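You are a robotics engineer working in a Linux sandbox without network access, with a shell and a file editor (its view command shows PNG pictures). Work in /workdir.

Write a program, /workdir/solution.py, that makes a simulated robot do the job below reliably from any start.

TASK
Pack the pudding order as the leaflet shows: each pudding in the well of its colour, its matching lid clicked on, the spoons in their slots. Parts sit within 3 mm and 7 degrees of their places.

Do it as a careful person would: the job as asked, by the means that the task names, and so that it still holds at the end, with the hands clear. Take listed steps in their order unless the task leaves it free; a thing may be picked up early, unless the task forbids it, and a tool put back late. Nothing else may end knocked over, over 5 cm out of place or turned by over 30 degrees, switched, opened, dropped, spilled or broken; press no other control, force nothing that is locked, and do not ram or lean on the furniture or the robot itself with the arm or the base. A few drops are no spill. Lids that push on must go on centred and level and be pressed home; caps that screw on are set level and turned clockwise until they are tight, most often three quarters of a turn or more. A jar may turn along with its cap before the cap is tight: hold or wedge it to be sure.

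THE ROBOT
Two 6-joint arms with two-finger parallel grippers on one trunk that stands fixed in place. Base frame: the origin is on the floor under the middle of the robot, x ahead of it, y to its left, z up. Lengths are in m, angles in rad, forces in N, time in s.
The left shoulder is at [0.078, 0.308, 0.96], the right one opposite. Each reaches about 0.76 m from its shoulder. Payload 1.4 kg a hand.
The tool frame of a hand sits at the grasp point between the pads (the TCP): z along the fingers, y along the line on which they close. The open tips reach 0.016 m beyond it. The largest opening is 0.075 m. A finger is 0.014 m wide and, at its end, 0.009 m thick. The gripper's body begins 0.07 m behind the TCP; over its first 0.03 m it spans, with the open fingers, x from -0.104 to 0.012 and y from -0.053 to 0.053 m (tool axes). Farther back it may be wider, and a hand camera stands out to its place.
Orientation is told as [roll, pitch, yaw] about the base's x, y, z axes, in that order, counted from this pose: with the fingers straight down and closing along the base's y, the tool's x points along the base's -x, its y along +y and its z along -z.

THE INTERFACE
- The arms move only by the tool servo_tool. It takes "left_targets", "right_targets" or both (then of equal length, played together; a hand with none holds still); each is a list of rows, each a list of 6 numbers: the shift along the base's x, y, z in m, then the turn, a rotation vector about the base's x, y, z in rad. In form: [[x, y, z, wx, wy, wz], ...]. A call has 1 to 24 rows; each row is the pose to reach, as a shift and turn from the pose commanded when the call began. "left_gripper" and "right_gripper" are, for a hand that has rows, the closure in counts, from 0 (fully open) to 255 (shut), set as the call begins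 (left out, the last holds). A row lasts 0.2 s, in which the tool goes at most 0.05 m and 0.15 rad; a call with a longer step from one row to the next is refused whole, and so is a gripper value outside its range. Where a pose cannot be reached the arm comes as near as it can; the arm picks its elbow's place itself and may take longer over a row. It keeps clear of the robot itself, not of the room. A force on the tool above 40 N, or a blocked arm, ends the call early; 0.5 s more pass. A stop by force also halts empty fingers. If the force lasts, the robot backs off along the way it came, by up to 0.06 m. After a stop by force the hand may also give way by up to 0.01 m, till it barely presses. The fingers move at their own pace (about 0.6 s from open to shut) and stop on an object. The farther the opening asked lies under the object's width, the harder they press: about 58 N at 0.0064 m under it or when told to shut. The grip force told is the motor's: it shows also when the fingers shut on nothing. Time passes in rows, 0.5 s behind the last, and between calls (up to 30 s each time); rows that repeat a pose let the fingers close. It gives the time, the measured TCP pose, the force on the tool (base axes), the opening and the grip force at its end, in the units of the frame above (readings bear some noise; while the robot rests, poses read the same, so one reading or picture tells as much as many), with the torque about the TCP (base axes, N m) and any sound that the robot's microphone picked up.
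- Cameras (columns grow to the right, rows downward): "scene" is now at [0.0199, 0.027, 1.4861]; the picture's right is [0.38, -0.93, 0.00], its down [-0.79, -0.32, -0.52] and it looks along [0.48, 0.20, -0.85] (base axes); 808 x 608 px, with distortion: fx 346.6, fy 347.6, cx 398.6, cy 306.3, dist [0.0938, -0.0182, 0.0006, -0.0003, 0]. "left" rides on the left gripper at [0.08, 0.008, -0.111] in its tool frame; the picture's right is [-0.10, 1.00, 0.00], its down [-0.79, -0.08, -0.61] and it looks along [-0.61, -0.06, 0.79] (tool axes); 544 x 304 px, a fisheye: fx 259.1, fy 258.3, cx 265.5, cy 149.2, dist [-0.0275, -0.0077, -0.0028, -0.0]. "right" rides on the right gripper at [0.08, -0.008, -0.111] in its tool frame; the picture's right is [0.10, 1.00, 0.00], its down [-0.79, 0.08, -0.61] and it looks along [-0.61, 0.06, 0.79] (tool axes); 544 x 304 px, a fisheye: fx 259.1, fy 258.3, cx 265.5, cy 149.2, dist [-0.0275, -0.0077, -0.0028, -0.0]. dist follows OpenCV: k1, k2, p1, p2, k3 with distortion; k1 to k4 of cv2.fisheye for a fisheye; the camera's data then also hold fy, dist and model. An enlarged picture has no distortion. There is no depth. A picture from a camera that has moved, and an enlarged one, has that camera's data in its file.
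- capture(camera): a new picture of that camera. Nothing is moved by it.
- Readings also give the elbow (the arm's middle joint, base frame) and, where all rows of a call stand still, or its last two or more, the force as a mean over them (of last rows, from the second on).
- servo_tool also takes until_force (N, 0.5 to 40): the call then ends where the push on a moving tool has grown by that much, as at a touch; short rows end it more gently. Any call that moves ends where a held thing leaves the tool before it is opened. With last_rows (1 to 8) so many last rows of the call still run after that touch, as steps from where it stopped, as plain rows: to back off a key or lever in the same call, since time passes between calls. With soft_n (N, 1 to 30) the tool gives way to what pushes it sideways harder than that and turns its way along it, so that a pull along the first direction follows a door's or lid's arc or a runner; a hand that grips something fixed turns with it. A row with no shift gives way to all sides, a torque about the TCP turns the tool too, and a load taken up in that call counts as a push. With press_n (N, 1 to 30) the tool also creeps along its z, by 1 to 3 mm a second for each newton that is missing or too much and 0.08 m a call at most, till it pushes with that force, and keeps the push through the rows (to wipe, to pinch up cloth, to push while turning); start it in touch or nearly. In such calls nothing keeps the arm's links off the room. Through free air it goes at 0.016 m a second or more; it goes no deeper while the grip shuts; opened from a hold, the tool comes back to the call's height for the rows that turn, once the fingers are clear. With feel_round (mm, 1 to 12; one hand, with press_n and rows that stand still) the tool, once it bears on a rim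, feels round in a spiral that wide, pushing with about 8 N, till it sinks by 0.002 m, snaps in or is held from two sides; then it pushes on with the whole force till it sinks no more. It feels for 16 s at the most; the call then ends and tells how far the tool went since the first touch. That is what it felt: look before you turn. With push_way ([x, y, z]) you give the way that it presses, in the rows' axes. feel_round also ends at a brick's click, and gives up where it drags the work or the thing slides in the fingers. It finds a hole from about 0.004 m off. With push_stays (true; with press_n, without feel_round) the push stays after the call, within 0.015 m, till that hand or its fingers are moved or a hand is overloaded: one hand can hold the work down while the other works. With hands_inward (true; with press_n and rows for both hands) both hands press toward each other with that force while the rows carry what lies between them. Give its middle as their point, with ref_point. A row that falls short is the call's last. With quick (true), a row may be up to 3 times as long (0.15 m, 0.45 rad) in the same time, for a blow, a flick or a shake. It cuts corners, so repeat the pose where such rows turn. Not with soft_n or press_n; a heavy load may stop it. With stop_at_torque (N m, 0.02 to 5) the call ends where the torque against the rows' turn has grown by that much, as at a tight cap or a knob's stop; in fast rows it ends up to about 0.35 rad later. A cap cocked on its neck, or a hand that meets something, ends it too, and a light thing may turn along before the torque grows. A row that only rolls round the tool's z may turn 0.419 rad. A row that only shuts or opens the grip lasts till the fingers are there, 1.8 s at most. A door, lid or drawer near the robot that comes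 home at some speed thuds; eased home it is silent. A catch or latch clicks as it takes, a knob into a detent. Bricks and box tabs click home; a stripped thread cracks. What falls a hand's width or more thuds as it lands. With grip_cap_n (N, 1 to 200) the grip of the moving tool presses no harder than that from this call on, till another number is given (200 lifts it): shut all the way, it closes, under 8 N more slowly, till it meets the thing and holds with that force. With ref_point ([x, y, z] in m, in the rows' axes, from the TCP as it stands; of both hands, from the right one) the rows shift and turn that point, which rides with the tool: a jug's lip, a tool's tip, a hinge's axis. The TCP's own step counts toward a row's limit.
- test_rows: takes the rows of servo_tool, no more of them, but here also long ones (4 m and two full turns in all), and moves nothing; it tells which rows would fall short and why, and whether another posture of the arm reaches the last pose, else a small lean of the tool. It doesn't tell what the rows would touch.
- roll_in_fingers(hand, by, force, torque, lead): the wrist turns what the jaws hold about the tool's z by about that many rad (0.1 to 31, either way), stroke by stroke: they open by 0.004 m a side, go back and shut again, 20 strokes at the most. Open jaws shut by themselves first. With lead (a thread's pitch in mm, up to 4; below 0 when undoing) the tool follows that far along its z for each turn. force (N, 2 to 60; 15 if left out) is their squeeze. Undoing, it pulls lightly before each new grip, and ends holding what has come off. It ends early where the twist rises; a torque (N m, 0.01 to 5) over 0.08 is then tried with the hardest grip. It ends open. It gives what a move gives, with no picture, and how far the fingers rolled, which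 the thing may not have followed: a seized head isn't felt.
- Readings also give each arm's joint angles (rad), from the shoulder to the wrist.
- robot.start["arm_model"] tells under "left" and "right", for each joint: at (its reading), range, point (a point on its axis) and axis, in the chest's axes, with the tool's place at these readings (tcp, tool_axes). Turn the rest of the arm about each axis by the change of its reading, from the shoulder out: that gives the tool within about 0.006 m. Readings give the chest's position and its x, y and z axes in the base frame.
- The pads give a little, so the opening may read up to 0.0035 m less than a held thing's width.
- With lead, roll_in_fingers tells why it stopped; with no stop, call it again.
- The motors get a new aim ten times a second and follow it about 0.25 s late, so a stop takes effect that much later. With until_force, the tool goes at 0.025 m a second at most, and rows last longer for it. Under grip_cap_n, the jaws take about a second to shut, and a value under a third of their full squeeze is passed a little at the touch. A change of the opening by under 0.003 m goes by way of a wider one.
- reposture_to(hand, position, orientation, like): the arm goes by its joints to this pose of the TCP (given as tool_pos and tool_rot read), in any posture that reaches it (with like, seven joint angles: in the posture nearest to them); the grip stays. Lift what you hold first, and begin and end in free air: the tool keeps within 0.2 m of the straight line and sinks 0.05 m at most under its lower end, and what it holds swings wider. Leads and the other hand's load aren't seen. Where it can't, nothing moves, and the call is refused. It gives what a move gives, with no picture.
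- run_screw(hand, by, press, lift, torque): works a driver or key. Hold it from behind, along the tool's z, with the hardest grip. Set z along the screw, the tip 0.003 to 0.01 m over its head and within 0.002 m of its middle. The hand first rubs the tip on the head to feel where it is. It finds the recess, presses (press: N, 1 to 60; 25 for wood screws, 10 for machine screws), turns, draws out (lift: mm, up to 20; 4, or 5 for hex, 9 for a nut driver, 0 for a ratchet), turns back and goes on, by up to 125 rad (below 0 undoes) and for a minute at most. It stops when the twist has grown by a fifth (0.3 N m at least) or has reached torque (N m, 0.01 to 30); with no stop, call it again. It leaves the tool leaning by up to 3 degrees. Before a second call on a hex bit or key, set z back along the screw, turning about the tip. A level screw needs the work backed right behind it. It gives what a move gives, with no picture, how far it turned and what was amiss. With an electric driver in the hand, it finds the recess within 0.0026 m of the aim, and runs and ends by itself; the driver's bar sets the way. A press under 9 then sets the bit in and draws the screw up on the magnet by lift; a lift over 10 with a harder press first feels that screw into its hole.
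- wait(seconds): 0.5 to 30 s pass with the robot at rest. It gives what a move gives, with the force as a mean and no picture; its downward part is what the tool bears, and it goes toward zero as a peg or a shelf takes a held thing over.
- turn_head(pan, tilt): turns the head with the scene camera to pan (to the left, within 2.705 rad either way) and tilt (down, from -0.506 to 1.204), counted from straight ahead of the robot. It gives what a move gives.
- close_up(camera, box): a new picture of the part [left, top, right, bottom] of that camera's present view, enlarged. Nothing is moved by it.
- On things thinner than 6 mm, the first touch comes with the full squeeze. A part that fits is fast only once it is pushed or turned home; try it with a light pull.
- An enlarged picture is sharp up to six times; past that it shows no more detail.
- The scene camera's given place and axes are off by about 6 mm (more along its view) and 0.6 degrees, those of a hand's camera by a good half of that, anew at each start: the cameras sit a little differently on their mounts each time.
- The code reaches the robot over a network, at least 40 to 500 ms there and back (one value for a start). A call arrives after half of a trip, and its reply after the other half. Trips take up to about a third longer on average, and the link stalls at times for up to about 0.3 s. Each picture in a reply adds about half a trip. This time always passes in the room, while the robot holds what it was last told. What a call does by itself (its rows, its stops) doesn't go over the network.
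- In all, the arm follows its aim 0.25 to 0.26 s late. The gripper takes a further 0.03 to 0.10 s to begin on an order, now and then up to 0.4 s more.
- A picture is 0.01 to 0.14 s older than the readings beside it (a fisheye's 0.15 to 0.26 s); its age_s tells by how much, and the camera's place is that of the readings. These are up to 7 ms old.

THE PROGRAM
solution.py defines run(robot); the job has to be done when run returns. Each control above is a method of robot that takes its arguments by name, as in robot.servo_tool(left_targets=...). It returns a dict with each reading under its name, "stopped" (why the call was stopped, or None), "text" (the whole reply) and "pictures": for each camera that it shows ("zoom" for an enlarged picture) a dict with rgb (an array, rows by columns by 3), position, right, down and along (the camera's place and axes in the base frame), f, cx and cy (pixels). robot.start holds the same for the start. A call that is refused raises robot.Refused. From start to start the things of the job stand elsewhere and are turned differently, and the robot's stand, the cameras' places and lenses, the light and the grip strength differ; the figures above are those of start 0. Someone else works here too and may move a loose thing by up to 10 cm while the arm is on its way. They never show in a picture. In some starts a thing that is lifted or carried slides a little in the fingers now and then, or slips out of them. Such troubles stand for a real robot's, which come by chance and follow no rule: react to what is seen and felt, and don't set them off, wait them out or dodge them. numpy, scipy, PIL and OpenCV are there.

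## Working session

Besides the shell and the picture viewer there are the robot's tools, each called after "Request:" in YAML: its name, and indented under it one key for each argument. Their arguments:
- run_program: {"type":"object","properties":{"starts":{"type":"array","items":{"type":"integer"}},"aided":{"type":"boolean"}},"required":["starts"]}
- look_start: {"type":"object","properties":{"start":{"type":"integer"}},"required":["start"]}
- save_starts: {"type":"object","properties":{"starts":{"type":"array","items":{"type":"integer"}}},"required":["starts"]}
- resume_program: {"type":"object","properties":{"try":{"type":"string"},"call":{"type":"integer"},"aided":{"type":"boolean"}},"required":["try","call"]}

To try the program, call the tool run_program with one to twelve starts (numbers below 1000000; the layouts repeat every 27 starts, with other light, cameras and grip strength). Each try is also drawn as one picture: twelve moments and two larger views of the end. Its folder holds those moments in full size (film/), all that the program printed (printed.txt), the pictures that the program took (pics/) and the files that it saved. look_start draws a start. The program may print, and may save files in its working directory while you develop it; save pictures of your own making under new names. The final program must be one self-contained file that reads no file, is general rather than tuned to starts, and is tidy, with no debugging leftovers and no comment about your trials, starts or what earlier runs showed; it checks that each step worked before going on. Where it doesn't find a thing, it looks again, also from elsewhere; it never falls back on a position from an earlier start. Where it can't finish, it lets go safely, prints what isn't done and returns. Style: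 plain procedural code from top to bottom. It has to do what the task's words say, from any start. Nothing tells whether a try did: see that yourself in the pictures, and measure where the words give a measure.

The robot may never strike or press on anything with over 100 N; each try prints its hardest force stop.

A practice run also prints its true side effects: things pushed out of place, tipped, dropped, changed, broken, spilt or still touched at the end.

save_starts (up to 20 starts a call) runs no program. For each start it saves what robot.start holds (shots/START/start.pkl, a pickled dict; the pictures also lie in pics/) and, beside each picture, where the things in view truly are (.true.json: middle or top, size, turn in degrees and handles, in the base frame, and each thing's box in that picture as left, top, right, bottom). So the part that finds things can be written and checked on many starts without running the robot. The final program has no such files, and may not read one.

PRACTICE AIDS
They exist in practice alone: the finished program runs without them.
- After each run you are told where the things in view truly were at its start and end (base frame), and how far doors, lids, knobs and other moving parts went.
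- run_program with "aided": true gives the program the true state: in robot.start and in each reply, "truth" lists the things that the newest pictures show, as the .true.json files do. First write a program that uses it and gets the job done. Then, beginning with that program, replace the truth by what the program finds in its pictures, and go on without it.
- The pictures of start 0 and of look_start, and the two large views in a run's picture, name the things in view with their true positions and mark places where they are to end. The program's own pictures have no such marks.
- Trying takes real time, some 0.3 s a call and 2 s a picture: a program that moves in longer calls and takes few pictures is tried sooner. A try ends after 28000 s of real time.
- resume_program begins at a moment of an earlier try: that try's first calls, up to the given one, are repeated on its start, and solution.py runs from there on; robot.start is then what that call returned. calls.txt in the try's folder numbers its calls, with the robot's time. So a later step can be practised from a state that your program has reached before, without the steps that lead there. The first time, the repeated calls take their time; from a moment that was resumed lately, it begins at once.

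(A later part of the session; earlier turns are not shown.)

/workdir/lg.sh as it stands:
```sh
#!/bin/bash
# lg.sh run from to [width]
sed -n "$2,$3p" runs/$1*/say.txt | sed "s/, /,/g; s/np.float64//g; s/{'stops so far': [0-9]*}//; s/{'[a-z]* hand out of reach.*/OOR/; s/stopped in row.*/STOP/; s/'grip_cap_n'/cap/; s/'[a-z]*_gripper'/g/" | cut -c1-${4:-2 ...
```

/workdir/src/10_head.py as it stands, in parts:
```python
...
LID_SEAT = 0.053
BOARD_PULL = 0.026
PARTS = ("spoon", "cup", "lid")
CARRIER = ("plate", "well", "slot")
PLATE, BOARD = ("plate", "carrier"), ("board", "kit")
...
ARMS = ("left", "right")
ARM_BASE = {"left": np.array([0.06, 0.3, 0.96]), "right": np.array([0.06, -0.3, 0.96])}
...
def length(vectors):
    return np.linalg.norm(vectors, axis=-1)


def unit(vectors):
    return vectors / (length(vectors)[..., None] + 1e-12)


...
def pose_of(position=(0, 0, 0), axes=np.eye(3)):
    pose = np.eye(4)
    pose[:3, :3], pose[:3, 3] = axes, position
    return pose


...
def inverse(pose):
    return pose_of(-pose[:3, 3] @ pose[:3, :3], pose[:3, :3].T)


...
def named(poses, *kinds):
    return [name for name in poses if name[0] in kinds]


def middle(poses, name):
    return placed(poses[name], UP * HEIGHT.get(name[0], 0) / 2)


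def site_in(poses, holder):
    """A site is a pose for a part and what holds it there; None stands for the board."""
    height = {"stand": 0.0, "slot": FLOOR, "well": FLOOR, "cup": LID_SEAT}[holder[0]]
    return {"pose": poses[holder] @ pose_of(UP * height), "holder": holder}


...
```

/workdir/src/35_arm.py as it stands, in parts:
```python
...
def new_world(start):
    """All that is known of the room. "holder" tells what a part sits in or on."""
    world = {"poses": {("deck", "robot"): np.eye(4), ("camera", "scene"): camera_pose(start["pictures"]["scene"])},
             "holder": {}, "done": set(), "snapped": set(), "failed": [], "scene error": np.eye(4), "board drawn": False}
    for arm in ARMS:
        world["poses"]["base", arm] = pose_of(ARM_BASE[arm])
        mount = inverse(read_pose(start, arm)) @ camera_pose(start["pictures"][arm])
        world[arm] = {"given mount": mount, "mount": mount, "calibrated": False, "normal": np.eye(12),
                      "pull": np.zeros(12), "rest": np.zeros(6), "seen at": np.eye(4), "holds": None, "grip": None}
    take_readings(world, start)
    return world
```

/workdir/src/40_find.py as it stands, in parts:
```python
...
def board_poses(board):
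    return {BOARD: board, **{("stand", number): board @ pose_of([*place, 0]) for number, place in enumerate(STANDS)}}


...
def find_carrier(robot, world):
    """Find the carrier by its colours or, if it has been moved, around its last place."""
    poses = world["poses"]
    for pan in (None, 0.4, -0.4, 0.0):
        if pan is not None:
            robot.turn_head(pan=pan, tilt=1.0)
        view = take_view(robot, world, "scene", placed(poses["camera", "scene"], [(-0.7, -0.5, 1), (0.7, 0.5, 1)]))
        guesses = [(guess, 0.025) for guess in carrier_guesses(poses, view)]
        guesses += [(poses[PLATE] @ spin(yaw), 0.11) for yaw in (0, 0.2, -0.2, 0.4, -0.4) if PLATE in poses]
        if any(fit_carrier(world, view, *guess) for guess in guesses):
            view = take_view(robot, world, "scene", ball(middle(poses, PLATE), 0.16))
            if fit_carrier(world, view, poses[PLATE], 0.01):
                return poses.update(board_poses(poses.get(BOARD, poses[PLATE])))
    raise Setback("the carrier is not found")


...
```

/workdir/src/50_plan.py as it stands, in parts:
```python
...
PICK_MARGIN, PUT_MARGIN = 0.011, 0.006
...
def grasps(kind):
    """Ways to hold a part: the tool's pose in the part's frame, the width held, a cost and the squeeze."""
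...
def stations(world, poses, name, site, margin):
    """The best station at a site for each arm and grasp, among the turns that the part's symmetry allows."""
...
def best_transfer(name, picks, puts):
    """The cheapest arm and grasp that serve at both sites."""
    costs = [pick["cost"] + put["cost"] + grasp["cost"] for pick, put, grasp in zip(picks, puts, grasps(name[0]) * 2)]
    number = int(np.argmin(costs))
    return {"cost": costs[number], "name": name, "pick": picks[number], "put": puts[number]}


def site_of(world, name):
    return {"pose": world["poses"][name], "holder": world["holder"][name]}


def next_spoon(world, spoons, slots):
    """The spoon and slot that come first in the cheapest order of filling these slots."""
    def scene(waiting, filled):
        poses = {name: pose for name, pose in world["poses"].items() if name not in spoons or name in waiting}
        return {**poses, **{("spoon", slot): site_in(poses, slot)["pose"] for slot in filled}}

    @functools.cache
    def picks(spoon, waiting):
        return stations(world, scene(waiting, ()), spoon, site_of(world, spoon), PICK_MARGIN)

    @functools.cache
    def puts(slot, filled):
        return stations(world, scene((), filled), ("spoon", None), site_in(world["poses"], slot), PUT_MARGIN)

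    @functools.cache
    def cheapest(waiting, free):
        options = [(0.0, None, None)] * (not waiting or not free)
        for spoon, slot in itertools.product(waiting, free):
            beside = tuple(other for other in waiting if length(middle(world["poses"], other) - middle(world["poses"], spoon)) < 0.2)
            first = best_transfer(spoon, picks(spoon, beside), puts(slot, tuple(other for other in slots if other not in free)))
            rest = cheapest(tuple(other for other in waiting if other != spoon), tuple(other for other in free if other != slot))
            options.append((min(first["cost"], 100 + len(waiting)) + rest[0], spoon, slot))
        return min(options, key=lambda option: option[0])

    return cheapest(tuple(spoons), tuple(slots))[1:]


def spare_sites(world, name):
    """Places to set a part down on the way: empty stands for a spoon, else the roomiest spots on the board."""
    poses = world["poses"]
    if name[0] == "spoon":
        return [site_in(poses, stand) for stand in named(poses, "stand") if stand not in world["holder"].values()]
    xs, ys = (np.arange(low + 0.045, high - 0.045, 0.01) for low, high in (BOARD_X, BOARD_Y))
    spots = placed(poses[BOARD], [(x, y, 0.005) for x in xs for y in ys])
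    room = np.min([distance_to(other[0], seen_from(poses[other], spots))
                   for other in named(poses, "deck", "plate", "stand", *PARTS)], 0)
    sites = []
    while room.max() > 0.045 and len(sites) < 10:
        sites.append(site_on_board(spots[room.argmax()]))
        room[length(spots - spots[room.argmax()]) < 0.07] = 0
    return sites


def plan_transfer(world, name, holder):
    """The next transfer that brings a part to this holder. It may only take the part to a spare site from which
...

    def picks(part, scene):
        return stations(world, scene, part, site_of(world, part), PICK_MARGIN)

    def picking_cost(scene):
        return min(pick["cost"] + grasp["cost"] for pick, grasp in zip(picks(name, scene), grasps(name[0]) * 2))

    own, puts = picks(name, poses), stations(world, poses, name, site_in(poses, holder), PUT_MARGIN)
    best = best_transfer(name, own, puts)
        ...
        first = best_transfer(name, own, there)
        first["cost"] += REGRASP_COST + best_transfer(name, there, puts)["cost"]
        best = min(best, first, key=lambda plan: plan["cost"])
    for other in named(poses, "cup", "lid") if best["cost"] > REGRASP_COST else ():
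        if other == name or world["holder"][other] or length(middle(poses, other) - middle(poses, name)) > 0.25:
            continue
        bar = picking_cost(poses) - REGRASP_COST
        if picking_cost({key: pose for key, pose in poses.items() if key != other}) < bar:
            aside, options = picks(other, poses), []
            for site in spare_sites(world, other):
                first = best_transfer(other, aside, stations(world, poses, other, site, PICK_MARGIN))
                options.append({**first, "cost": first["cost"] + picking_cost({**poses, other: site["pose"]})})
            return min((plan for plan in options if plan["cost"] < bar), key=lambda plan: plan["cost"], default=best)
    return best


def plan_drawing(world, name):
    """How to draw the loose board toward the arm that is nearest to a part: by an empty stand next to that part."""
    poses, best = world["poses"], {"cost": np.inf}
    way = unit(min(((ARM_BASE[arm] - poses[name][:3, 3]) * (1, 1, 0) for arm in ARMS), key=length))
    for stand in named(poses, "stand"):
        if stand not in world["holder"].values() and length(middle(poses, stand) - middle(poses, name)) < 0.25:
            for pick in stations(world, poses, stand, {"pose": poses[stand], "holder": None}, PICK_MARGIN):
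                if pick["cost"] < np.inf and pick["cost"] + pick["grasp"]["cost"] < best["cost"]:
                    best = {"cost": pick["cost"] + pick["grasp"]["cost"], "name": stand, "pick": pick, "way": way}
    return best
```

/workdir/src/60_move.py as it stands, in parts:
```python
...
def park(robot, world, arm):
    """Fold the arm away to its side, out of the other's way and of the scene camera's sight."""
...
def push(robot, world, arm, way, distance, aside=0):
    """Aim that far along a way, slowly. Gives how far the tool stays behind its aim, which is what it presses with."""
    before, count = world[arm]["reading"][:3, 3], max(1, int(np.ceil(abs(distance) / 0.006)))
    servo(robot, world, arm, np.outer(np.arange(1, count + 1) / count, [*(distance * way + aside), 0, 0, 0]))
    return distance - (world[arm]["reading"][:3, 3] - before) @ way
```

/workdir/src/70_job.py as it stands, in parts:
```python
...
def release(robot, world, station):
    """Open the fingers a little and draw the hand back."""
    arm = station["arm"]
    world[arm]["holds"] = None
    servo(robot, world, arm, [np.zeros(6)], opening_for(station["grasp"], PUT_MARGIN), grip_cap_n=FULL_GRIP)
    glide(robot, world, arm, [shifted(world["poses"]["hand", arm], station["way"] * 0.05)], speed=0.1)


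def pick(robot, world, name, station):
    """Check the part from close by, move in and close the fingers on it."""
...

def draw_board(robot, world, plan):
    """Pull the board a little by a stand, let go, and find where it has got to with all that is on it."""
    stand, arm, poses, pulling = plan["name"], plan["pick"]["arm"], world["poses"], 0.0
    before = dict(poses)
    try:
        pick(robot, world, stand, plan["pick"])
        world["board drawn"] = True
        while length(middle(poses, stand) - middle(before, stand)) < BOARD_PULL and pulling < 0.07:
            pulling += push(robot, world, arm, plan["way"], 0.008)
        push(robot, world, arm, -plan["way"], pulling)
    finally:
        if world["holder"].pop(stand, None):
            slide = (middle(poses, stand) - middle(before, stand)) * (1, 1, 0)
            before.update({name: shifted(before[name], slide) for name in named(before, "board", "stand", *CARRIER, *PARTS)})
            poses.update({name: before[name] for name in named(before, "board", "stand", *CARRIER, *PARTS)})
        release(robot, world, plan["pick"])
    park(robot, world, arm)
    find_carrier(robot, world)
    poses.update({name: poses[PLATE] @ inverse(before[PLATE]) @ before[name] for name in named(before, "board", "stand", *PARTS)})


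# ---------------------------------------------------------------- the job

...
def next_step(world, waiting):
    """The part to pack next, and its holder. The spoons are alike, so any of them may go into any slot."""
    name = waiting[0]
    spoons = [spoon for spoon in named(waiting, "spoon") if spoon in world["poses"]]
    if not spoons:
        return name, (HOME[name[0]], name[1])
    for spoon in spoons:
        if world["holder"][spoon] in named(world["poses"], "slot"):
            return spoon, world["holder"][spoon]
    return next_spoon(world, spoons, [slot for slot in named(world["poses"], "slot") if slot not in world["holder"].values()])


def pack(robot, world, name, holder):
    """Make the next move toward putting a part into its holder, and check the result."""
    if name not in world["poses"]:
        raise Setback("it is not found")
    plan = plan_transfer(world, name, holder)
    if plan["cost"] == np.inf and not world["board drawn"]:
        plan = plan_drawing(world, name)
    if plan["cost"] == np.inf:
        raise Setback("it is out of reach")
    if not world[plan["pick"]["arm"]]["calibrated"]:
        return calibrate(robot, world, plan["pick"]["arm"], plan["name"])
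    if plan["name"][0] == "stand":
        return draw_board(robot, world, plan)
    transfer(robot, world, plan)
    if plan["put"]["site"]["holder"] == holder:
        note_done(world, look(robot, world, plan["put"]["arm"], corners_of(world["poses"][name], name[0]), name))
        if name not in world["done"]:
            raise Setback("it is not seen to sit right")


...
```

```bash
cd /workdir && n=$(grep -n "PICK stand" runs/029_start95/say.txt | cut -d: -f1) && ./lg.sh 029_start95 $n $((n+45)) 210; n=$(grep -n "PICK stand" runs/029_start41/say.txt | cut -d: -f1) && ./lg.sh 029_start41 $n $((n+50)) 210 | grep -v "servo l"
```

```text
[248 501] PICK stand:1 r 45 0.015 spin 44.9 cost 1.5 None [669.6,-50.6,748.2] real 895
[249 514]   servo r 21 cmd [539.6,441.8,-53.7] [-14.7,-45.2,113.4] miss [0.9,0.1,3.5] [-0.7,0.3,-0.4] F [-8.6,-2.2,-1.3] w 36.7 0.0 {g: 129}  
[250 516]   servo r 6 cmd [7.2,5.7,-72.7] [0.3,-0.4,1.6] miss [-0.1,0.2,3.2] [-0.2,-0.0,0.3] F [0.9,-0.6,2.2] w 36.7 0.0   
[251 516] LOOK fit128 r stand:1 ok hand [-0.0,-1.3,-1.7] [-0.0,0.1,0.0] bias [-2.4,-7.7,-11.3] [-2.1,1.9,1.0]  target [0.1,-0.1,0.0] [-0.0,-0.0,-0.0] fix [0.98] r/cuber=0.89
[252 517]   servo r 3 cmd [0.3,3.6,-14.5] [0.5,0.4,0.3] miss [-0.9,0.0,-0.4] [-0.1,-0.3,0.2] F [1.2,-0.3,-0.2] w 36.7 0.1   
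[252 517]  homed [0.9,-0.0,0.5] in 0
[253 518]   servo r 2 cmd [3.1,2.3,-7.8] [0.0,0.2,-0.1] miss [-0.7,-0.9,-4.3] [-0.1,0.3,0.1] F [0.8,0.6,-0.7] w 36.7 0.1   
[253 518]  homed [1.6,1.6,2.4] in 1
[254 519]   servo r 2 cmd [3.9,3.9,-7.0] [0.1,-0.1,-0.1] miss [1.5,0.8,1.6] [0.4,-0.1,0.1] F [-2.8,-1.5,-0.1] w 36.7 0.0   
[254 519]  homed [-0.5,0.1,-3.2] in 1
[255 520]   servo r 2 cmd [1.8,2.3,-9.6] [-0.2,0.0,-0.1] miss [-0.3,0.4,0.5] [-0.1,0.0,0.1] F [-2.0,-1.2,-0.3] w 36.7 0.2   
[256 521]   servo r 2 cmd [1.0,0.6,-4.2] [-0.1,-0.0,-0.1] miss [-0.9,-0.3,-0.3] [0.0,0.1,0.2] F [-1.6,-1.0,0.5] w 36.7 0.0   
[256 521]  homed [1.2,0.5,-0.8] in 2
[257 522]   servo r 1 cmd [0.0,0.0,0.0] [0.0,0.0,0.0] miss [0.1,0.3,0.1] [0.1,0.1,0.1] F [-3.1,-1.6,0.7] w 15.2 51.5 {cap: 200,g: 255}  
[258 523]   servo r 2 cmd [-7.6,2.5,0.0] [0.0,0.0,0.0] miss [6.8,-1.8,1.2] [0.5,-1.4,0.3] F [11.7,1.7,0.3] w 15.2 50.4   
[259 524]   servo r 2 cmd [-7.6,2.5,0.0] [0.0,0.0,0.0] miss [6.4,-2.4,0.7] [0.6,-1.5,0.1] F [15.1,2.4,0.0] w 15.6 50.7   
[260 525]   servo r 2 cmd [-7.6,2.5,0.0] [0.0,0.0,0.0] miss [6.4,-2.6,-0.1] [0.4,-1.5,-0.1] F [14.4,1.1,-0.6] w 15.8 51.1   
[261 526]   servo r 2 cmd [-7.6,2.5,0.0] [0.0,0.0,0.0] miss [6.6,-2.1,0.5] [0.1,-1.1,-0.3] F [20.1,3.0,-1.2] w 16.4 50.7   
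[262 527]   servo r 2 cmd [-7.6,2.5,0.0] [0.0,0.0,0.0] miss [3.4,-2.2,0.4] [0.1,-0.5,-0.7] F [19.4,1.3,-2.2] w 16.4 50.9   
[263 528]   servo r 2 cmd [-7.6,2.5,0.0] [0.0,0.0,0.0] miss [1.3,-2.6,-0.5] [-0.0,0.0,-0.5] F [14.9,0.1,-0.2] w 16.5 50.8   
[264 529]   servo r 2 cmd [-7.6,2.5,0.0] [0.0,0.0,0.0] miss [-0.2,-1.6,0.0] [-0.0,0.6,-0.5] F [16.3,-1.0,-0.6] w 16.5 52.1   
[265 530]   servo r 2 cmd [-7.6,2.5,0.0] [0.0,0.0,0.0] miss [1.4,-2.0,0.2] [-0.1,-0.2,-0.3] F [13.7,-0.6,-0.5] w 16.9 50.9   
[266 532]   servo r 6 cmd [34.1,-11.3,0.0] [0.0,0.0,0.0] miss [-31.5,9.2,-2.8] [-1.8,5.9,2.2] F [-8.4,-5.0,1.3] w 15.3 51.3   
[267 533]   servo r 1 cmd [0.0,0.0,0.0] [0.0,0.0,0.0] miss [-0.6,6.6,0.7] [-0.3,-0.6,-0.2] F [-1.4,-0.5,1.0] w 27.5 0.2 {cap: 200,g: 163}  
[268 535]   servo r 5 cmd [-13.8,-13.7,46.1] [-0.0,-0.0,-0.0] miss [1.5,1.9,-5.0] [0.0,-0.0,-0.0] F [3.5,1.6,-0.3] w 27.4 0.0   
[269 540]   servo r 21 cmd [-366.8,-334.1,106.9] [1.8,32.9,-85.6] miss [-2.1,-0.3,1.7] [0.9,-0.1,-0.5] F [2.1,-0.4,1.5] w 27.4 0.0   
[270 542]   servo r 7 cmd [-153.0,-122.4,14.5] [8.9,6.3,-32.3] miss [-0.1,1.0,-0.6] [0.2,0.3,0.3] F [0.4,2.1,-2.4] w 27.4 0.0   
[274 542] SURVEY fit131 fits 1 carrier 0.95 [-0.0,0.1] s/cumat=0.96 s/cuman=0.97 s/cucoc=0.97 s/cuber=0.99 s/limat=0.94 s/liman=0.89 s/licoc=0.98 s/liber=0.94 s/sp0=0.99 s/sp1=1.00 s/sp2=0.95 s/sp3=0.98 unconfi
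[274 542] PICK cup:berry l 69 0.053 spin -18.9 cost 3.7 None [757.3,61.4,747.4] real 1008
[275 568]   servo l 21 cmd [564.0,-389.7,-132.2] [34.4,-59.3,-81.0] miss [-2.6,3.9,0.5] [-0.4,0.9,0.2] F [-6.1,1.9,1.2] w 74.3 0.1 {g: 0}  
[276 569]   servo l 2 cmd [20.9,-14.6,-4.6] [-0.8,-2.1,-3.3] miss [0.9,-2.1,1.6] [-0.3,-0.4,-0.1] F [-5.4,0.6,1.3] w 74.3 0.0   
[278 569] LOOK fit132 l cup:berry ok hand [-3.8,2.1,1.0] [0.1,0.1,0.0] bias [-12.7,0.7,11.1] [0.9,-3.2,0.4]  target [-0.1,-0.3,-0.0] [-0.0,-0.0,-0.0] fix [0.0,0.95] l/cuber=0.81 s/cuber=0.52
[279 571]   servo l 3 cmd [14.2,-7.5,-7.1] [0.1,-0.5,-0.4] miss [2.1,-0.1,0.7] [0.1,-0.1,0.2] F [-3.4,1.7,0.7] w 74.3 0.0   
[279 571]  homed [-2.2,0.1,-0.7] in 0
[280 572]   servo l 2 cmd [6.1,-2.6,-3.7] [-0.0,0.1,-0.1] miss [-0.6,0.6,0.4] [0.0,-0.1,0.1] F [-2.6,1.6,0.4] w 74.3 0.0   
[280 572]  homed [2.1,-1.2,-1.3] in 1
[281 573]   servo l 2 cmd [8.6,-3.3,-3.8] [-0.0,0.1,-0.1] miss [1.5,-1.3,1.0] [-0.1,-0.2,-0.3] F [-4.4,1.7,0.9] w 74.3 0.1   
[281 573]  homed [2.5,-0.2,-2.7] in 1
[282 574]   servo l 2 cmd [8.5,-2.5,-4.6] [0.0,0.1,0.1] miss [-0.2,-0.4,-2.5] [0.1,0.3,0.0] F [4.9,-2.4,-0.1] w 74.3 0.0   
[283 575]   servo l 2 cmd [3.7,-0.7,0.2] [-0.1,-0.1,0.0] miss [-0.8,0.1,0.1] [0.0,0.0,-0.0] F [5.4,-0.4,-0.2] w 74.3 0.1   
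[283 575]  homed [1.7,-0.2,-0.1] in 2
[284 578]   servo l 1 cmd [0.0,0.0,0.0] [0.0,0.0,0.0] miss [-0.8,-0.3,-2.6] [0.0,-0.1,-0.1] F [0.4,0.1,0.6] w 51.7 14.9 {cap: 18,g: 255}  
[285 579]   servo l 3 cmd [-0.1,0.1,22.0] [-0.0,-0.0,-0.0] miss [-6.3,2.6,-20.1] [0.8,2.3,-0.0] F [-6.3,2.4,-0.5] w 51.6 14.7   
[286 580]   servo l 3 cmd [6.3,-2.7,23.3] [-0.8,-2.3,0.0] miss [-3.4,1.2,-12.9] [0.6,2.2,-0.1] F [0.2,0.2,-1.5] w 51.6 14.4   
[286 580] PUT cup:berry l 69 0.053 spin -41.0 cost 0.1 well:berry
[287 584]   servo l 18 cmd [-336.8,-61.9,39.4] [-1.1,-1.7,-21.9] miss [1.2,1.6,19.5] [-0.7,-1.5,0.2] F [-1.4,1.0,-1.2] w 51.6 14.8   
[211 491] PICK stand:1 r 45 0.015 spin 44.8 cost 1.8 None [670.8,-57.5,747.9] real 827
[212 504]   servo r 21 cmd [540.0,435.2,-53.8] [-14.4,-45.3,112.9] miss [0.6,-2.6,1.3] [-0.2,0.2,-0.5] F [-2.4,-0.6,-0.4] w 37.4 0.1 {g: 129}  
[213 506]   servo r 6 cmd [7.2,5.6,-72.7] [0.3,-0.4,1.5] miss [1.0,1.3,3.2] [0.3,-0.0,-0.0] F [-0.2,-0.3,1.0] w 37.4 0.1   
[214 506] LOOK fit115 r stand:1 ok hand [1.1,-3.1,-2.8] [-0.0,0.0,0.1] bias [0.3,-16.0,-13.0] [-2.0,1.4,1.1]  target [0.1,-0.1,0.0] [-0.0,-0.0,-0.0] fix [0.97] r/cuber=0.90
[215 508]   servo r 3 cmd [-0.2,5.0,-12.5] [-0.2,-0.0,0.4] miss [-1.7,-2.4,-4.2] [-0.2,0.3,0.2] F [-4.2,-0.9,0.0] w 37.4 0.1   
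[216 509]   servo r 2 cmd [1.4,1.9,3.3] [0.1,-0.2,-0.1] miss [2.3,0.3,1.9] [0.0,-0.5,0.2] F [-2.7,-1.9,0.5] w 37.4 0.1   
[216 509]  homed [-2.0,0.2,-1.0] in 1
[217 510]   servo r 2 cmd [0.8,2.5,-8.9] [0.0,0.2,-0.2] miss [-2.3,0.2,-1.9] [-0.2,0.4,0.5] F [-0.3,0.0,0.6] w 37.4 0.0   
[217 510]  homed [2.6,0.5,-0.4] in 1
[218 511]   servo r 2 cmd [4.4,2.8,-8.6] [0.1,-0.1,-0.3] miss [1.2,-0.2,1.9] [-0.0,-0.3,-0.2] F [-2.7,-0.9,-0.3] w 37.4 0.0   
[219 512]   servo r 2 cmd [0.2,1.0,-3.7] [0.1,0.1,-0.0] miss [0.7,0.7,0.5] [-0.2,-0.1,0.1] F [-2.2,-1.1,0.8] w 37.4 0.1   
[219 512]  homed [-0.6,-0.5,-1.5] in 2
[220 514]   servo r 2 cmd [2.0,2.1,-9.6] [0.1,0.1,-0.1] miss [-0.3,-1.1,-1.3] [0.1,0.1,-0.4] F [-0.6,-0.2,-0.3] w 37.4 0.1   
[221 515]   servo r 2 cmd [0.9,1.4,-1.4] [0.0,-0.0,0.2] miss [0.3,0.3,0.7] [0.1,-0.2,-0.1] F [-2.2,-0.9,0.8] w 37.4 0.0   
[221 515]  homed [-0.1,0.1,-1.0] in 2
[222 516]   servo r 1 cmd [0.0,0.0,0.0] [0.0,0.0,0.0] miss [0.6,-0.5,0.1] [-0.1,-0.4,0.6] F [-0.1,-2.5,0.1] w 15.7 50.8 {cap: 200,g: 255}  
[223 517]   servo r 2 cmd [-7.6,2.6,0.0] [0.0,0.0,0.0] miss [6.9,-2.2,1.0] [0.3,-1.4,0.3] F [8.0,-0.2,-0.2] w 15.8 50.6   
[224 518]   servo r 2 cmd [-7.6,2.6,0.0] [0.0,0.0,0.0] miss [6.7,-2.7,0.2] [0.4,-1.2,0.1] F [13.2,0.3,0.2] w 15.8 50.9   
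[225 519]   servo r 2 cmd [-7.6,2.6,0.0] [0.0,0.0,0.0] miss [6.2,-2.5,0.7] [0.4,-1.7,-0.3] F [12.7,0.1,0.6] w 16.2 50.9   
[226 520]   servo r 2 cmd [-7.6,2.6,0.0] [0.0,0.0,0.0] miss [6.5,-2.3,0.3] [0.1,-1.5,-0.3] F [14.7,1.7,-0.5] w 16.6 51.3   
[227 522]   servo r 2 cmd [-7.6,2.6,0.0] [0.0,0.0,0.0] miss [3.8,-2.1,0.0] [0.0,-0.4,-0.7] F [14.5,0.5,-0.6] w 16.9 50.7   
[228 523]   servo r 2 cmd [-7.6,2.6,0.0] [0.0,0.0,0.0] miss [1.1,-2.4,0.3] [0.1,0.3,-0.5] F [16.3,0.7,-1.0] w 17.0 51.2   
[229 524]   servo r 2 cmd [-7.6,2.6,0.0] [0.0,0.0,0.0] miss [1.5,-1.9,-0.2] [-0.0,-0.0,-0.4] F [16.2,-0.6,0.0] w 17.1 50.9   
[230 525]   servo r 2 cmd [-7.6,2.6,0.0] [0.0,0.0,0.0] miss [-0.6,-1.5,0.1] [-0.0,0.4,-0.3] F [11.3,-2.4,0.1] w 17.0 50.6   
[231 527]   servo r 6 cmd [33.9,-11.5,0.0] [0.0,0.0,0.0] miss [-31.5,9.0,-2.8] [-1.3,5.9,2.4] F [-9.5,-6.2,0.4] w 15.5 50.3   
[232 528]   servo r 1 cmd [0.0,0.0,0.0] [0.0,0.0,0.0] miss [-1.4,6.2,-0.2] [-0.0,0.1,-0.4] F [-2.3,-2.0,0.3] w 27.3 0.0 {cap: 200,g: 163}  
[233 530]   servo r 5 cmd [-13.9,-13.7,46.1] [-0.0,-0.0,-0.0] miss [1.1,3.0,-4.2] [-0.4,-0.2,-0.1] F [3.0,0.3,-0.3] w 27.3 0.0   
[234 535]   servo r 21 cmd [-378.3,-353.6,107.6] [3.2,34.7,-89.3] miss [-4.2,1.8,-1.1] [0.6,0.1,-0.6] F [2.3,-0.2,1.0] w 27.3 0.1   
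[235 537]   servo r 6 cmd [-140.8,-99.1,12.5] [7.9,5.2,-27.9] miss [1.4,0.6,1.2] [0.1,-0.2,-0.0] F [-0.6,2.6,-2.8] w 27.3 0.0   
[239 537] SURVEY fit118 fits 1 carrier 0.92 [0.0,0.2] s/cumat=0.95 s/cuman=0.97 s/cucoc=0.95 s/cuber=0.97 s/limat=0.95 s/liman=0.89 s/licoc=1.00 s/liber=0.92 s/sp0=0.96 s/sp1=0.94 s/sp2=0.94 s/sp3=0.97 unconfir
[239 537] PICK cup:berry l 69 0.052848841046895245 spin -19.4 cost 2.6 None [757.7,54.4,747.2] real 941
[243 562] LOOK fit121 l cup:berry ok hand [-5.3,-0.4,0.2] [-0.1,-0.1,-0.2] bias [-13.6,-7.6,12.1] [0.6,-3.6,-0.1]  target [-0.5,-0.4,0.0] [0.0,0.0,-0.0] fix [0.93,0.95] l/cuber=0.79 s/cuber=0.44
[243 562] RAISE it is a farther stretch than it seemed
[249 574] SURVEY fit122 fits 1 carrier 0.92 [0.0,-0.0] s/cumat=0.95 s/cuman=0.96 s/cucoc=0.95 s/cuber=0.97 s/limat=0.95 s/liman=0.88 s/licoc=1.00 s/liber=0.93 s/sp0=0.97 s/sp1=0.95 s/sp2=0.94 s/sp3=0.97 unconfi
[249 574] PICK cup:berry l 69 0.05162363799656122 spin -19.4 cost 2.9 None [757.7,54.4,747.3] real 997
[253 596] LOOK fit125 l cup:berry ok hand [0.3,1.5,-1.1] [-0.0,0.1,0.0] bias [-13.3,-6.0,11.1] [0.6,-3.5,-0.1]  target [-0.3,-0.4,0.0] [-0.0,-0.0,-0.0] fix [0.0,0.9] l/cuber=0.77 s/cuber=0.58
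[254 599]  homed [0.6,-0.4,-0.3] in 0
[255 600]  homed [1.6,0.2,-1.1] in 1
[257 603]  homed [1.1,-0.7,0.3] in 2
```

```bash
cd /workdir && cat > sub.py <<'E'
def sub(f,a,b,n=1):
    s=open(f).read(); assert s.count(a)>=1,(f,a); assert n!=1 or s.count(a)==1,(f,a,s.count(a)); open(f,'w').write(s.replace(a,b))
def cut(f,a,z,b):
    "replace from the start of a up to (not including) z; z=None: to the end"
    s=open(f).read(); i=s.index(a); j=len(s) if z is None else s.index(z,i); open(f,'w').write(s[:i]+b+s[j:])
E
python3 - <<'E'
from sub import *
P='src/50_plan.py'; J='src/70_job.py'
cut(P,'def site_of(world, name):','def next_spoon','''def pick_stations(world, poses, name):
    return stations(world, poses, name, {"pose": poses[name], "holder": world["holder"].get(name)}, PICK_MARGIN)


def vacant(world, kind):
    return [holder for holder in named(world["poses"], kind) if holder not in world["holder"].values()]


''')
sub(P,'''        return stations(world, scene(waiting, ()), spoon, site_of(world, spoon), PICK_MARGIN)''','''        return pick_stations(world, scene(waiting, ()), spoon)''')
sub(P,'''        return [site_in(poses, stand) for stand in named(poses, "stand") if stand not in world["holder"].values()]''','''        return [site_in(poses, stand) for stand in vacant(world, "stand")]''')
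sub(P,'''    def picks(part, scene):
        return stations(world, scene, part, site_of(world, part), PICK_MARGIN)

    def picking_cost(scene):
        return min(pick["cost"] + grasp["cost"] for pick, grasp in zip(picks(name, scene), grasps(name[0]) * 2))

    own, puts = picks(name, poses), stations''','''    def picking_cost(scene):
        return min(pick["cost"] + grasp["cost"] for pick, grasp in zip(pick_stations(world, scene, name), grasps(name[0]) * 2))

    own, puts = pick_stations(world, poses, name), stations''')
sub(P,'aside, options = picks(other, poses), []','aside, options = pick_stations(world, poses, other), []')
cut(P,'def plan_drawing',None,'''def with_board_moved(poses, motion):
    return {**poses, **{name: motion @ poses[name] for name in named(poses, "board", "stand", *CARRIER, *PARTS)}}


def plan_sliding(world, name, holder):
    """How to slide the loose board by an empty stand so that a part comes within reach: back to where it stood
    at first, or BOARD_PLAY nearer or farther than that. The nearer the stand is to the part, the better."""
    poses, best = world["poses"], {"cost": np.inf}
    back = (world["first board"] - poses[BOARD])[:3, 3]
    nearer = unit(min(((ARM_BASE[arm] - poses[name][:3, 3]) * (1, 1, 0) for arm in ARMS), key=length))
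    for shift in back + np.outer((0, BOARD_PLAY, -BOARD_PLAY), nearer):
        after = with_board_moved(poses, pose_of(shift))
        rest = plan_transfer({**world, "poses": after}, name, holder)["cost"]
        for stand in vacant(world, "stand") if rest < np.inf else ():
            plan = best_transfer(stand, pick_stations(world, poses, stand), pick_stations(world, after, stand))
            cost = plan["cost"] + rest + 50 * length(middle(poses, stand) - middle(poses, name)) + 200 * length(shift - back)
            best = min(best, {**plan, "cost": cost, "shift": shift}, key=lambda option: option["cost"])
    return best
''')
cut(J,'def draw_board','# ---------------------------------------------------------------- the job','''def slide_board(robot, world, plan):
    """Slide the board by a stand, let go, and find where it has got to with all that is on it."""
    stand, arm, way, poses = plan["name"], plan["pick"]["arm"], unit(plan["shift"]), world["poses"]
    before, gone, pushing = dict(poses), 0.0, 0.0
    try:
        pick(robot, world, stand, plan["pick"])
        while gone < length(plan["shift"]) - 0.002 and pushing < 0.07:
            pushing += push(robot, world, arm, way, 0.008)
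            gone = (middle(poses, stand) - middle(before, stand)) @ way
        push(robot, world, arm, -way, pushing)
    finally:
        before = with_board_moved(before, pose_of(gone * way))
        poses.update({name: before[name] for name in named(before, "board", "stand", *CARRIER, *PARTS)})
        world["holder"].pop(stand, None)
        release(robot, world, plan["pick"])
    park(robot, world, arm)
    find_carrier(robot, world)
    after = with_board_moved(before, poses[PLATE] @ inverse(before[PLATE]))
    poses.update({name: after[name] for name in named(before, "board", "stand", *PARTS)})


''')
sub(J,'''    if plan["cost"] == np.inf and not world["board drawn"]:
        plan = plan_drawing(world, name)
''','''    if plan["cost"] == np.inf:
        plan = plan_sliding(world, name, holder)
''')
sub(J,'return draw_board(','return slide_board(')
sub(J,'''    return next_spoon(world, spoons, [slot for slot in named(world["poses"], "slot") if slot not in world["holder"].values()])''','''    return next_spoon(world, spoons, vacant(world, "slot"))''')
sub('src/10_head.py','BOARD_PULL = 0.026','BOARD_PLAY = 0.028')
sub('src/35_arm.py',''', "board drawn": False}''','}')
sub('src/40_find.py','''                return poses.update(board_poses(poses.get(BOARD, poses[PLATE])))''','''                world.setdefault("first board", poses[PLATE])
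                return poses.update(board_poses(poses.get(BOARD, poses[PLATE])))''')
E
grep -n "site_of" src/*.py dbg.py reach.py
```

```text
(no output)
```

```bash
cd /workdir && for r in 023_start147 023_start93 023_start120; do echo == $r; grep -n "PICK spoon" runs/$r/say.txt | head -3; done; n=$(grep -n "PICK spoon:0" runs/023_start147/say.txt | head -1| cut -d: -f1) && ./lg.sh 023_start147 $n $((n+48)) 240
```

```text
== 023_start147
24:[14 56] PICK spoon:0 l 70 0.022 spin -44.7 cost 0.5 stand:1 [743.5, 101.3, 748.1] real 261
60:[47 129] PICK spoon:3 l 78 0.022 spin -27.9 cost 0.8 stand:0 [785.6, 144.3, 748.3] real 402
116:[101 248] PICK spoon:1 r 40 0.003 spin 45.5 cost 0.1 stand:2 [490.6, -155.7, 748.6] real 607
== 023_start93
24:[14 51] PICK spoon:0 l 70 0.022 spin -44.7 cost 0.6 stand:1 [749.8, 97.0, 748.0] real 265
70:[57 135] PICK spoon:3 l 78 0.022 spin -28.1 cost 0.8 stand:0 [792.0, 140.0, 748.0] real 464
104:[91 198] PICK spoon:1 r 40 0.003 spin 45.6 cost 0.1 stand:2 [497.0, -160.1, 749.1] real 600
== 023_start120
24:[14 51] PICK spoon:0 l 70 0.022 spin -45.4 cost 0.5 stand:1 [741.1, 97.9, 747.9] real 232
70:[57 148] PICK spoon:1 r 40 0.003 spin 44.3 cost 0.1 stand:2 [485.6, -156.4, 748.1] real 432
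123:[112 240] PICK spoon:3 l 78 0.022 spin -32.5 cost 1.3 stand:0 [783.6, 140.3, 748.2] real 619
[14 56] PICK spoon:0 l 70 0.022 spin -44.7 cost 0.5 stand:1 [743.5,101.3,748.1] real 261
[15 78]   servo l 21 cmd [586.6,-361.5,-71.1] [21.8,-71.0,-101.0] miss [-0.6,1.7,3.3] [-0.1,0.0,0.4] F [-5.2,0.3,-0.4] w 44.0 0.1 {g: 105}  
[16 79]   servo l 2 cmd [21.1,-13.0,-2.7] [-1.5,-1.7,-4.1] miss [0.8,0.7,0.1] [0.2,-0.1,-0.2] F [-7.8,0.3,0.2] w 44.0 0.0   
[18 79] LOOK fit85 l spoon:0 ok hand [-2.4,3.7,-1.6] [0.2,-0.2,0.0] bias [-2.9,11.2,-3.2] [-1.3,1.7,1.2]  target [0.1,-0.1,0.2] [-0.1,-0.1,-0.6] fix [0.69,0.93] l/cuman=0.85 l/sp0=1.00 l/sp3=0.97 s/cuman=0.86 s/sp0=0.98
[19 83]   servo l 3 cmd [6.7,-9.3,-10.9] [-0.2,0.1,-0.7] miss [0.3,1.4,1.3] [0.1,-0.1,0.2] F [3.8,-0.4,-0.3] w 44.0 0.1   
[19 83]  homed [-0.3,-1.4,-1.3] in 0
[20 85]   servo l 2 cmd [3.4,-4.6,-8.2] [-0.1,0.0,-0.1] miss [0.7,0.7,-1.4] [0.2,0.1,-0.2] F [-9.7,1.9,1.8] w 44.0 0.0   
[20 85]  homed [0.1,-2.0,-0.7] in 1
[21 86]   servo l 2 cmd [3.7,-5.0,-7.8] [-0.1,-0.0,0.1] miss [-0.4,-1.1,-0.2] [-0.4,0.0,-0.2] F [-3.1,1.1,0.6] w 44.0 0.0   
[21 86]  homed [1.7,-0.7,-2.5] in 1
[22 88]   servo l 2 cmd [4.3,-3.7,-8.2] [0.1,-0.0,0.1] miss [-0.2,0.8,-1.1] [-0.1,0.0,-0.2] F [-1.9,-0.3,0.0] w 44.0 0.1   
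[23 89]   servo l 2 cmd [1.9,-2.1,-2.5] [0.2,-0.0,0.2] miss [0.7,-0.9,1.7] [0.2,0.1,0.1] F [-2.3,-0.1,0.2] w 44.0 0.1   
[23 89]  homed [-0.2,0.4,-2.3] in 2
[24 92]   servo l 1 cmd [0.0,0.0,0.0] [0.0,0.0,0.0] miss [-0.3,-0.3,-3.1] [-0.1,-0.1,0.1] F [2.0,0.1,0.5] w 21.2 14.1 {cap: 18,g: 255}  
[25 93]   servo l 3 cmd [-0.1,-0.0,20.0] [-0.0,0.0,0.0] miss [-1.2,0.6,-9.1] [0.3,0.5,-0.1] F [1.7,-1.3,-1.8] w 21.2 14.4   
[26 95]   servo l 3 cmd [1.2,-0.6,20.0] [-0.3,-0.5,0.1] miss [-0.7,0.3,-1.0] [0.1,0.5,0.0] F [-2.1,0.6,-1.0] w 21.2 14.5   
[27 96]   servo l 3 cmd [0.6,-0.3,23.1] [-0.1,-0.5,-0.0] miss [0.3,1.4,0.4] [-0.0,-0.0,0.2] F [6.1,-1.4,-2.0] w 21.2 14.3   
[27 96] PUT spoon:0 l 70 0.022 spin -44.5 cost 2.2 slot:0
[28 100]   servo l 11 cmd [-115.9,-55.6,3.1] [-0.0,0.2,0.5] miss [1.6,-3.5,12.4] [-0.5,-1.1,-0.4] F [2.2,-0.6,-0.1] w 21.2 14.4   
[30 100] LOOK fit86 l slot:0 ok hand [0.1,1.2,0.0] [0.6,0.2,-0.1] bias [-2.0,11.7,-2.9] [-0.7,1.9,1.0]  target [0.0,0.0,0.0] [0.0,0.0,0.0] inhand [-3.9,-1.4,2.1] [0.9,-2.0,-0.4] fix [0.89,0.91] l/cuman=0.80 l/cucoc=0.85 l/sp1=1.00 l/sp0=0.8
[31 105]   servo l 5 cmd [-1.3,2.3,-29.2] [1.8,1.8,1.3] miss [1.2,0.7,1.3] [-0.1,0.1,0.4] F [-4.2,1.6,-0.2] w 21.2 14.6   
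[32 106]   servo l 2 cmd [-1.0,-0.5,-3.5] [0.0,-0.0,-0.2] miss [-0.3,-0.7,-0.4] [0.1,0.2,0.1] F [0.6,0.4,0.9] w 21.2 14.3   
[32 106]  homed [0.4,0.4,-0.4] in 1
[34 106] LOOK fit87 l slot:0 ok hand [-0.1,0.4,0.2] [-0.1,-0.1,-0.0] bias [-2.3,12.1,-2.6] [-0.8,1.8,1.1]  target [0.0,0.0,0.0] [0.0,0.0,0.0] inhand [0.0,-0.2,-0.4] [0.6,0.5,-0.1] fix [0.92,0.92] l/cuman=0.83 l/cucoc=0.86 l/sp0=0.90 s/cuman
[35 110]   servo l 2 cmd [0.0,-0.0,-11.0] [0.0,0.0,0.0] miss [0.3,-1.2,0.1] [-0.1,-0.0,-0.0] F [-0.9,0.6,1.6] w 21.2 14.5   
[36 112]   servo l 2 cmd [0.0,0.0,-10.9] [0.0,0.0,0.0] miss [-1.0,0.4,0.2] [0.1,0.1,0.0] F [0.5,0.2,0.4] w 21.2 14.3   
[37 113]   servo l 2 cmd [0.9,0.3,-10.7] [0.0,0.0,0.0] miss [-0.6,-0.7,-1.6] [-0.0,0.0,0.1] F [-0.5,0.7,1.1] w 21.2 14.7   
[38 115]   servo l 2 cmd [0.8,0.5,-10.2] [0.0,0.0,0.0] miss [2.8,-0.8,9.5] [-0.6,-1.4,-0.3] F [-1.5,-0.3,2.7] w 21.1 16.7   
[39 116]   servo l 2 cmd [0.0,0.0,8.2] [0.0,0.0,0.0] miss [0.7,0.7,-6.8] [0.0,0.1,0.0] F [3.1,-1.4,-2.1] w 21.1 16.8   
[40 117]   servo l 1 cmd [0.0,0.0,0.0] [0.0,0.0,0.0] miss [-3.8,-1.3,-4.9] [0.6,1.2,-0.2] F [3.4,-1.6,-1.5] w 33.6 0.1 {cap: 200,g: 139}  
[41 119]   servo l 5 cmd [-0.3,0.1,50.1] [-0.0,-0.0,0.0] miss [-1.8,2.5,-6.9] [0.3,0.8,0.1] F [2.4,-1.3,-2.5] w 33.6 0.0   
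[43 119] LOOK fit88 l spoon:0 ok hand [-1.9,-0.6,-0.6] [0.0,0.0,-0.1] bias [-4.2,11.5,-3.2] [-0.8,1.8,1.0]  target [0.2,-0.1,0.2] [1.1,1.0,-0.5] fix [0.93,0.9] l/cuman=0.84 l/cucoc=0.86 l/sp0=0.93 s/cuman=0.90 s/cucoc=0.31 s/sp0=0.94
[43 119]  SEAT spoon:0 slot:0 [1.0,-1.1,0.2] 1.5 True
[44 127]   servo l 21 cmd [-395.7,399.8,61.4] [-5.8,58.9,91.2] miss [0.7,-0.2,6.0] [0.8,-0.6,0.1] F [-0.8,-1.2,-1.3] w 33.6 0.2   
[45 129]   servo l 5 cmd [-111.4,52.0,7.7] [-9.5,4.6,19.9] miss [0.5,-1.2,0.6] [-0.1,-0.2,-0.0] F [-0.2,-0.5,-0.4] w 33.6 0.1   
[47 129] SURVEY fit89 fits 1 carrier 0.94 [1.1,-0.5] s/cumat=0.89 s/cuman=0.84 s/cucoc=0.90 s/cuber=0.96 s/limat=0.93 s/liman=0.91 s/licoc=0.92 s/liber=0.91 s/sp0=0.98 s/sp1=0.99 s/sp2=0.96 s/sp3=0.99 unconfirmed [] new {}
[47 129] PICK spoon:3 l 78 0.022 spin -27.9 cost 0.8 stand:0 [785.6,144.3,748.3] real 402
[48 147]   servo l 21 cmd [618.0,-329.3,-68.7] [33.3,-72.1,-84.9] miss [0.5,0.1,2.0] [-0.0,-0.0,0.2] F [-6.6,2.0,1.7] w 43.8 0.1 {g: 105}  
[49 149]   servo l 5 cmd [22.2,-11.9,-14.5] [-1.1,-2.3,-3.6] miss [0.0,-0.1,-1.2] [0.2,0.4,0.2] F [-1.6,0.0,0.2] w 43.8 0.0   
[51 149] LOOK fit90 l spoon:3 ok hand [-0.7,-0.6,0.8] [-0.1,-0.1,-0.0] bias [-4.3,10.8,-2.8] [-1.5,1.4,0.7]  target [-0.1,0.0,0.7] [-0.1,0.1,-0.4] fix [0.75,0.9] l/sp3=0.96 s/cuber=0.20 s/sp0=1.00 s/sp3=1.00
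[52 152]   servo l 2 cmd [6.0,-2.3,-8.6] [-0.0,-0.2,-0.6] miss [0.5,0.8,0.4] [-0.1,-0.3,0.1] F [-2.9,-0.5,0.7] w 43.8 0.1   
[52 152]  homed [-0.5,-0.8,-0.4] in 0
[53 153]   servo l 2 cmd [4.5,-3.3,-7.2] [0.1,0.2,-0.0] miss [0.7,-0.6,0.5] [-0.1,-0.4,-0.2] F [-3.2,1.0,0.7] w 43.8 0.1   
[53 153]  homed [0.4,-0.2,-2.2] in 1
[54 155]   servo l 2 cmd [5.0,-2.7,-8.2] [0.1,0.3,0.1] miss [-0.3,1.1,1.0] [0.0,0.0,-0.2] F [-2.6,0.3,-0.1] w 43.8 0.1   
[55 156]   servo l 2 cmd [1.9,-1.7,-3.5] [0.0,0.1,0.2] miss [0.5,-0.1,0.8] [-0.0,-0.2,-0.2] F [-1.7,0.2,0.3] w 43.8 0.0   
[55 156]  homed [-0.1,-0.4,-1.6] in 2
[56 158]   servo l 2 cmd [5.0,-2.9,-8.2] [0.0,0.1,0.2] miss [-1.2,-0.4,-0.1] [-0.0,-0.1,0.2] F [-7.7,1.0,1.3] w 43.8 0.1   
[57 159]   servo l 2 cmd [2.2,-0.5,-2.1] [0.0,0.1,-0.0] miss [1.5,-0.1,2.0] [0.0,0.2,-0.1] F [5.0,-0.2,-1.2] w 43.8 0.1   
```

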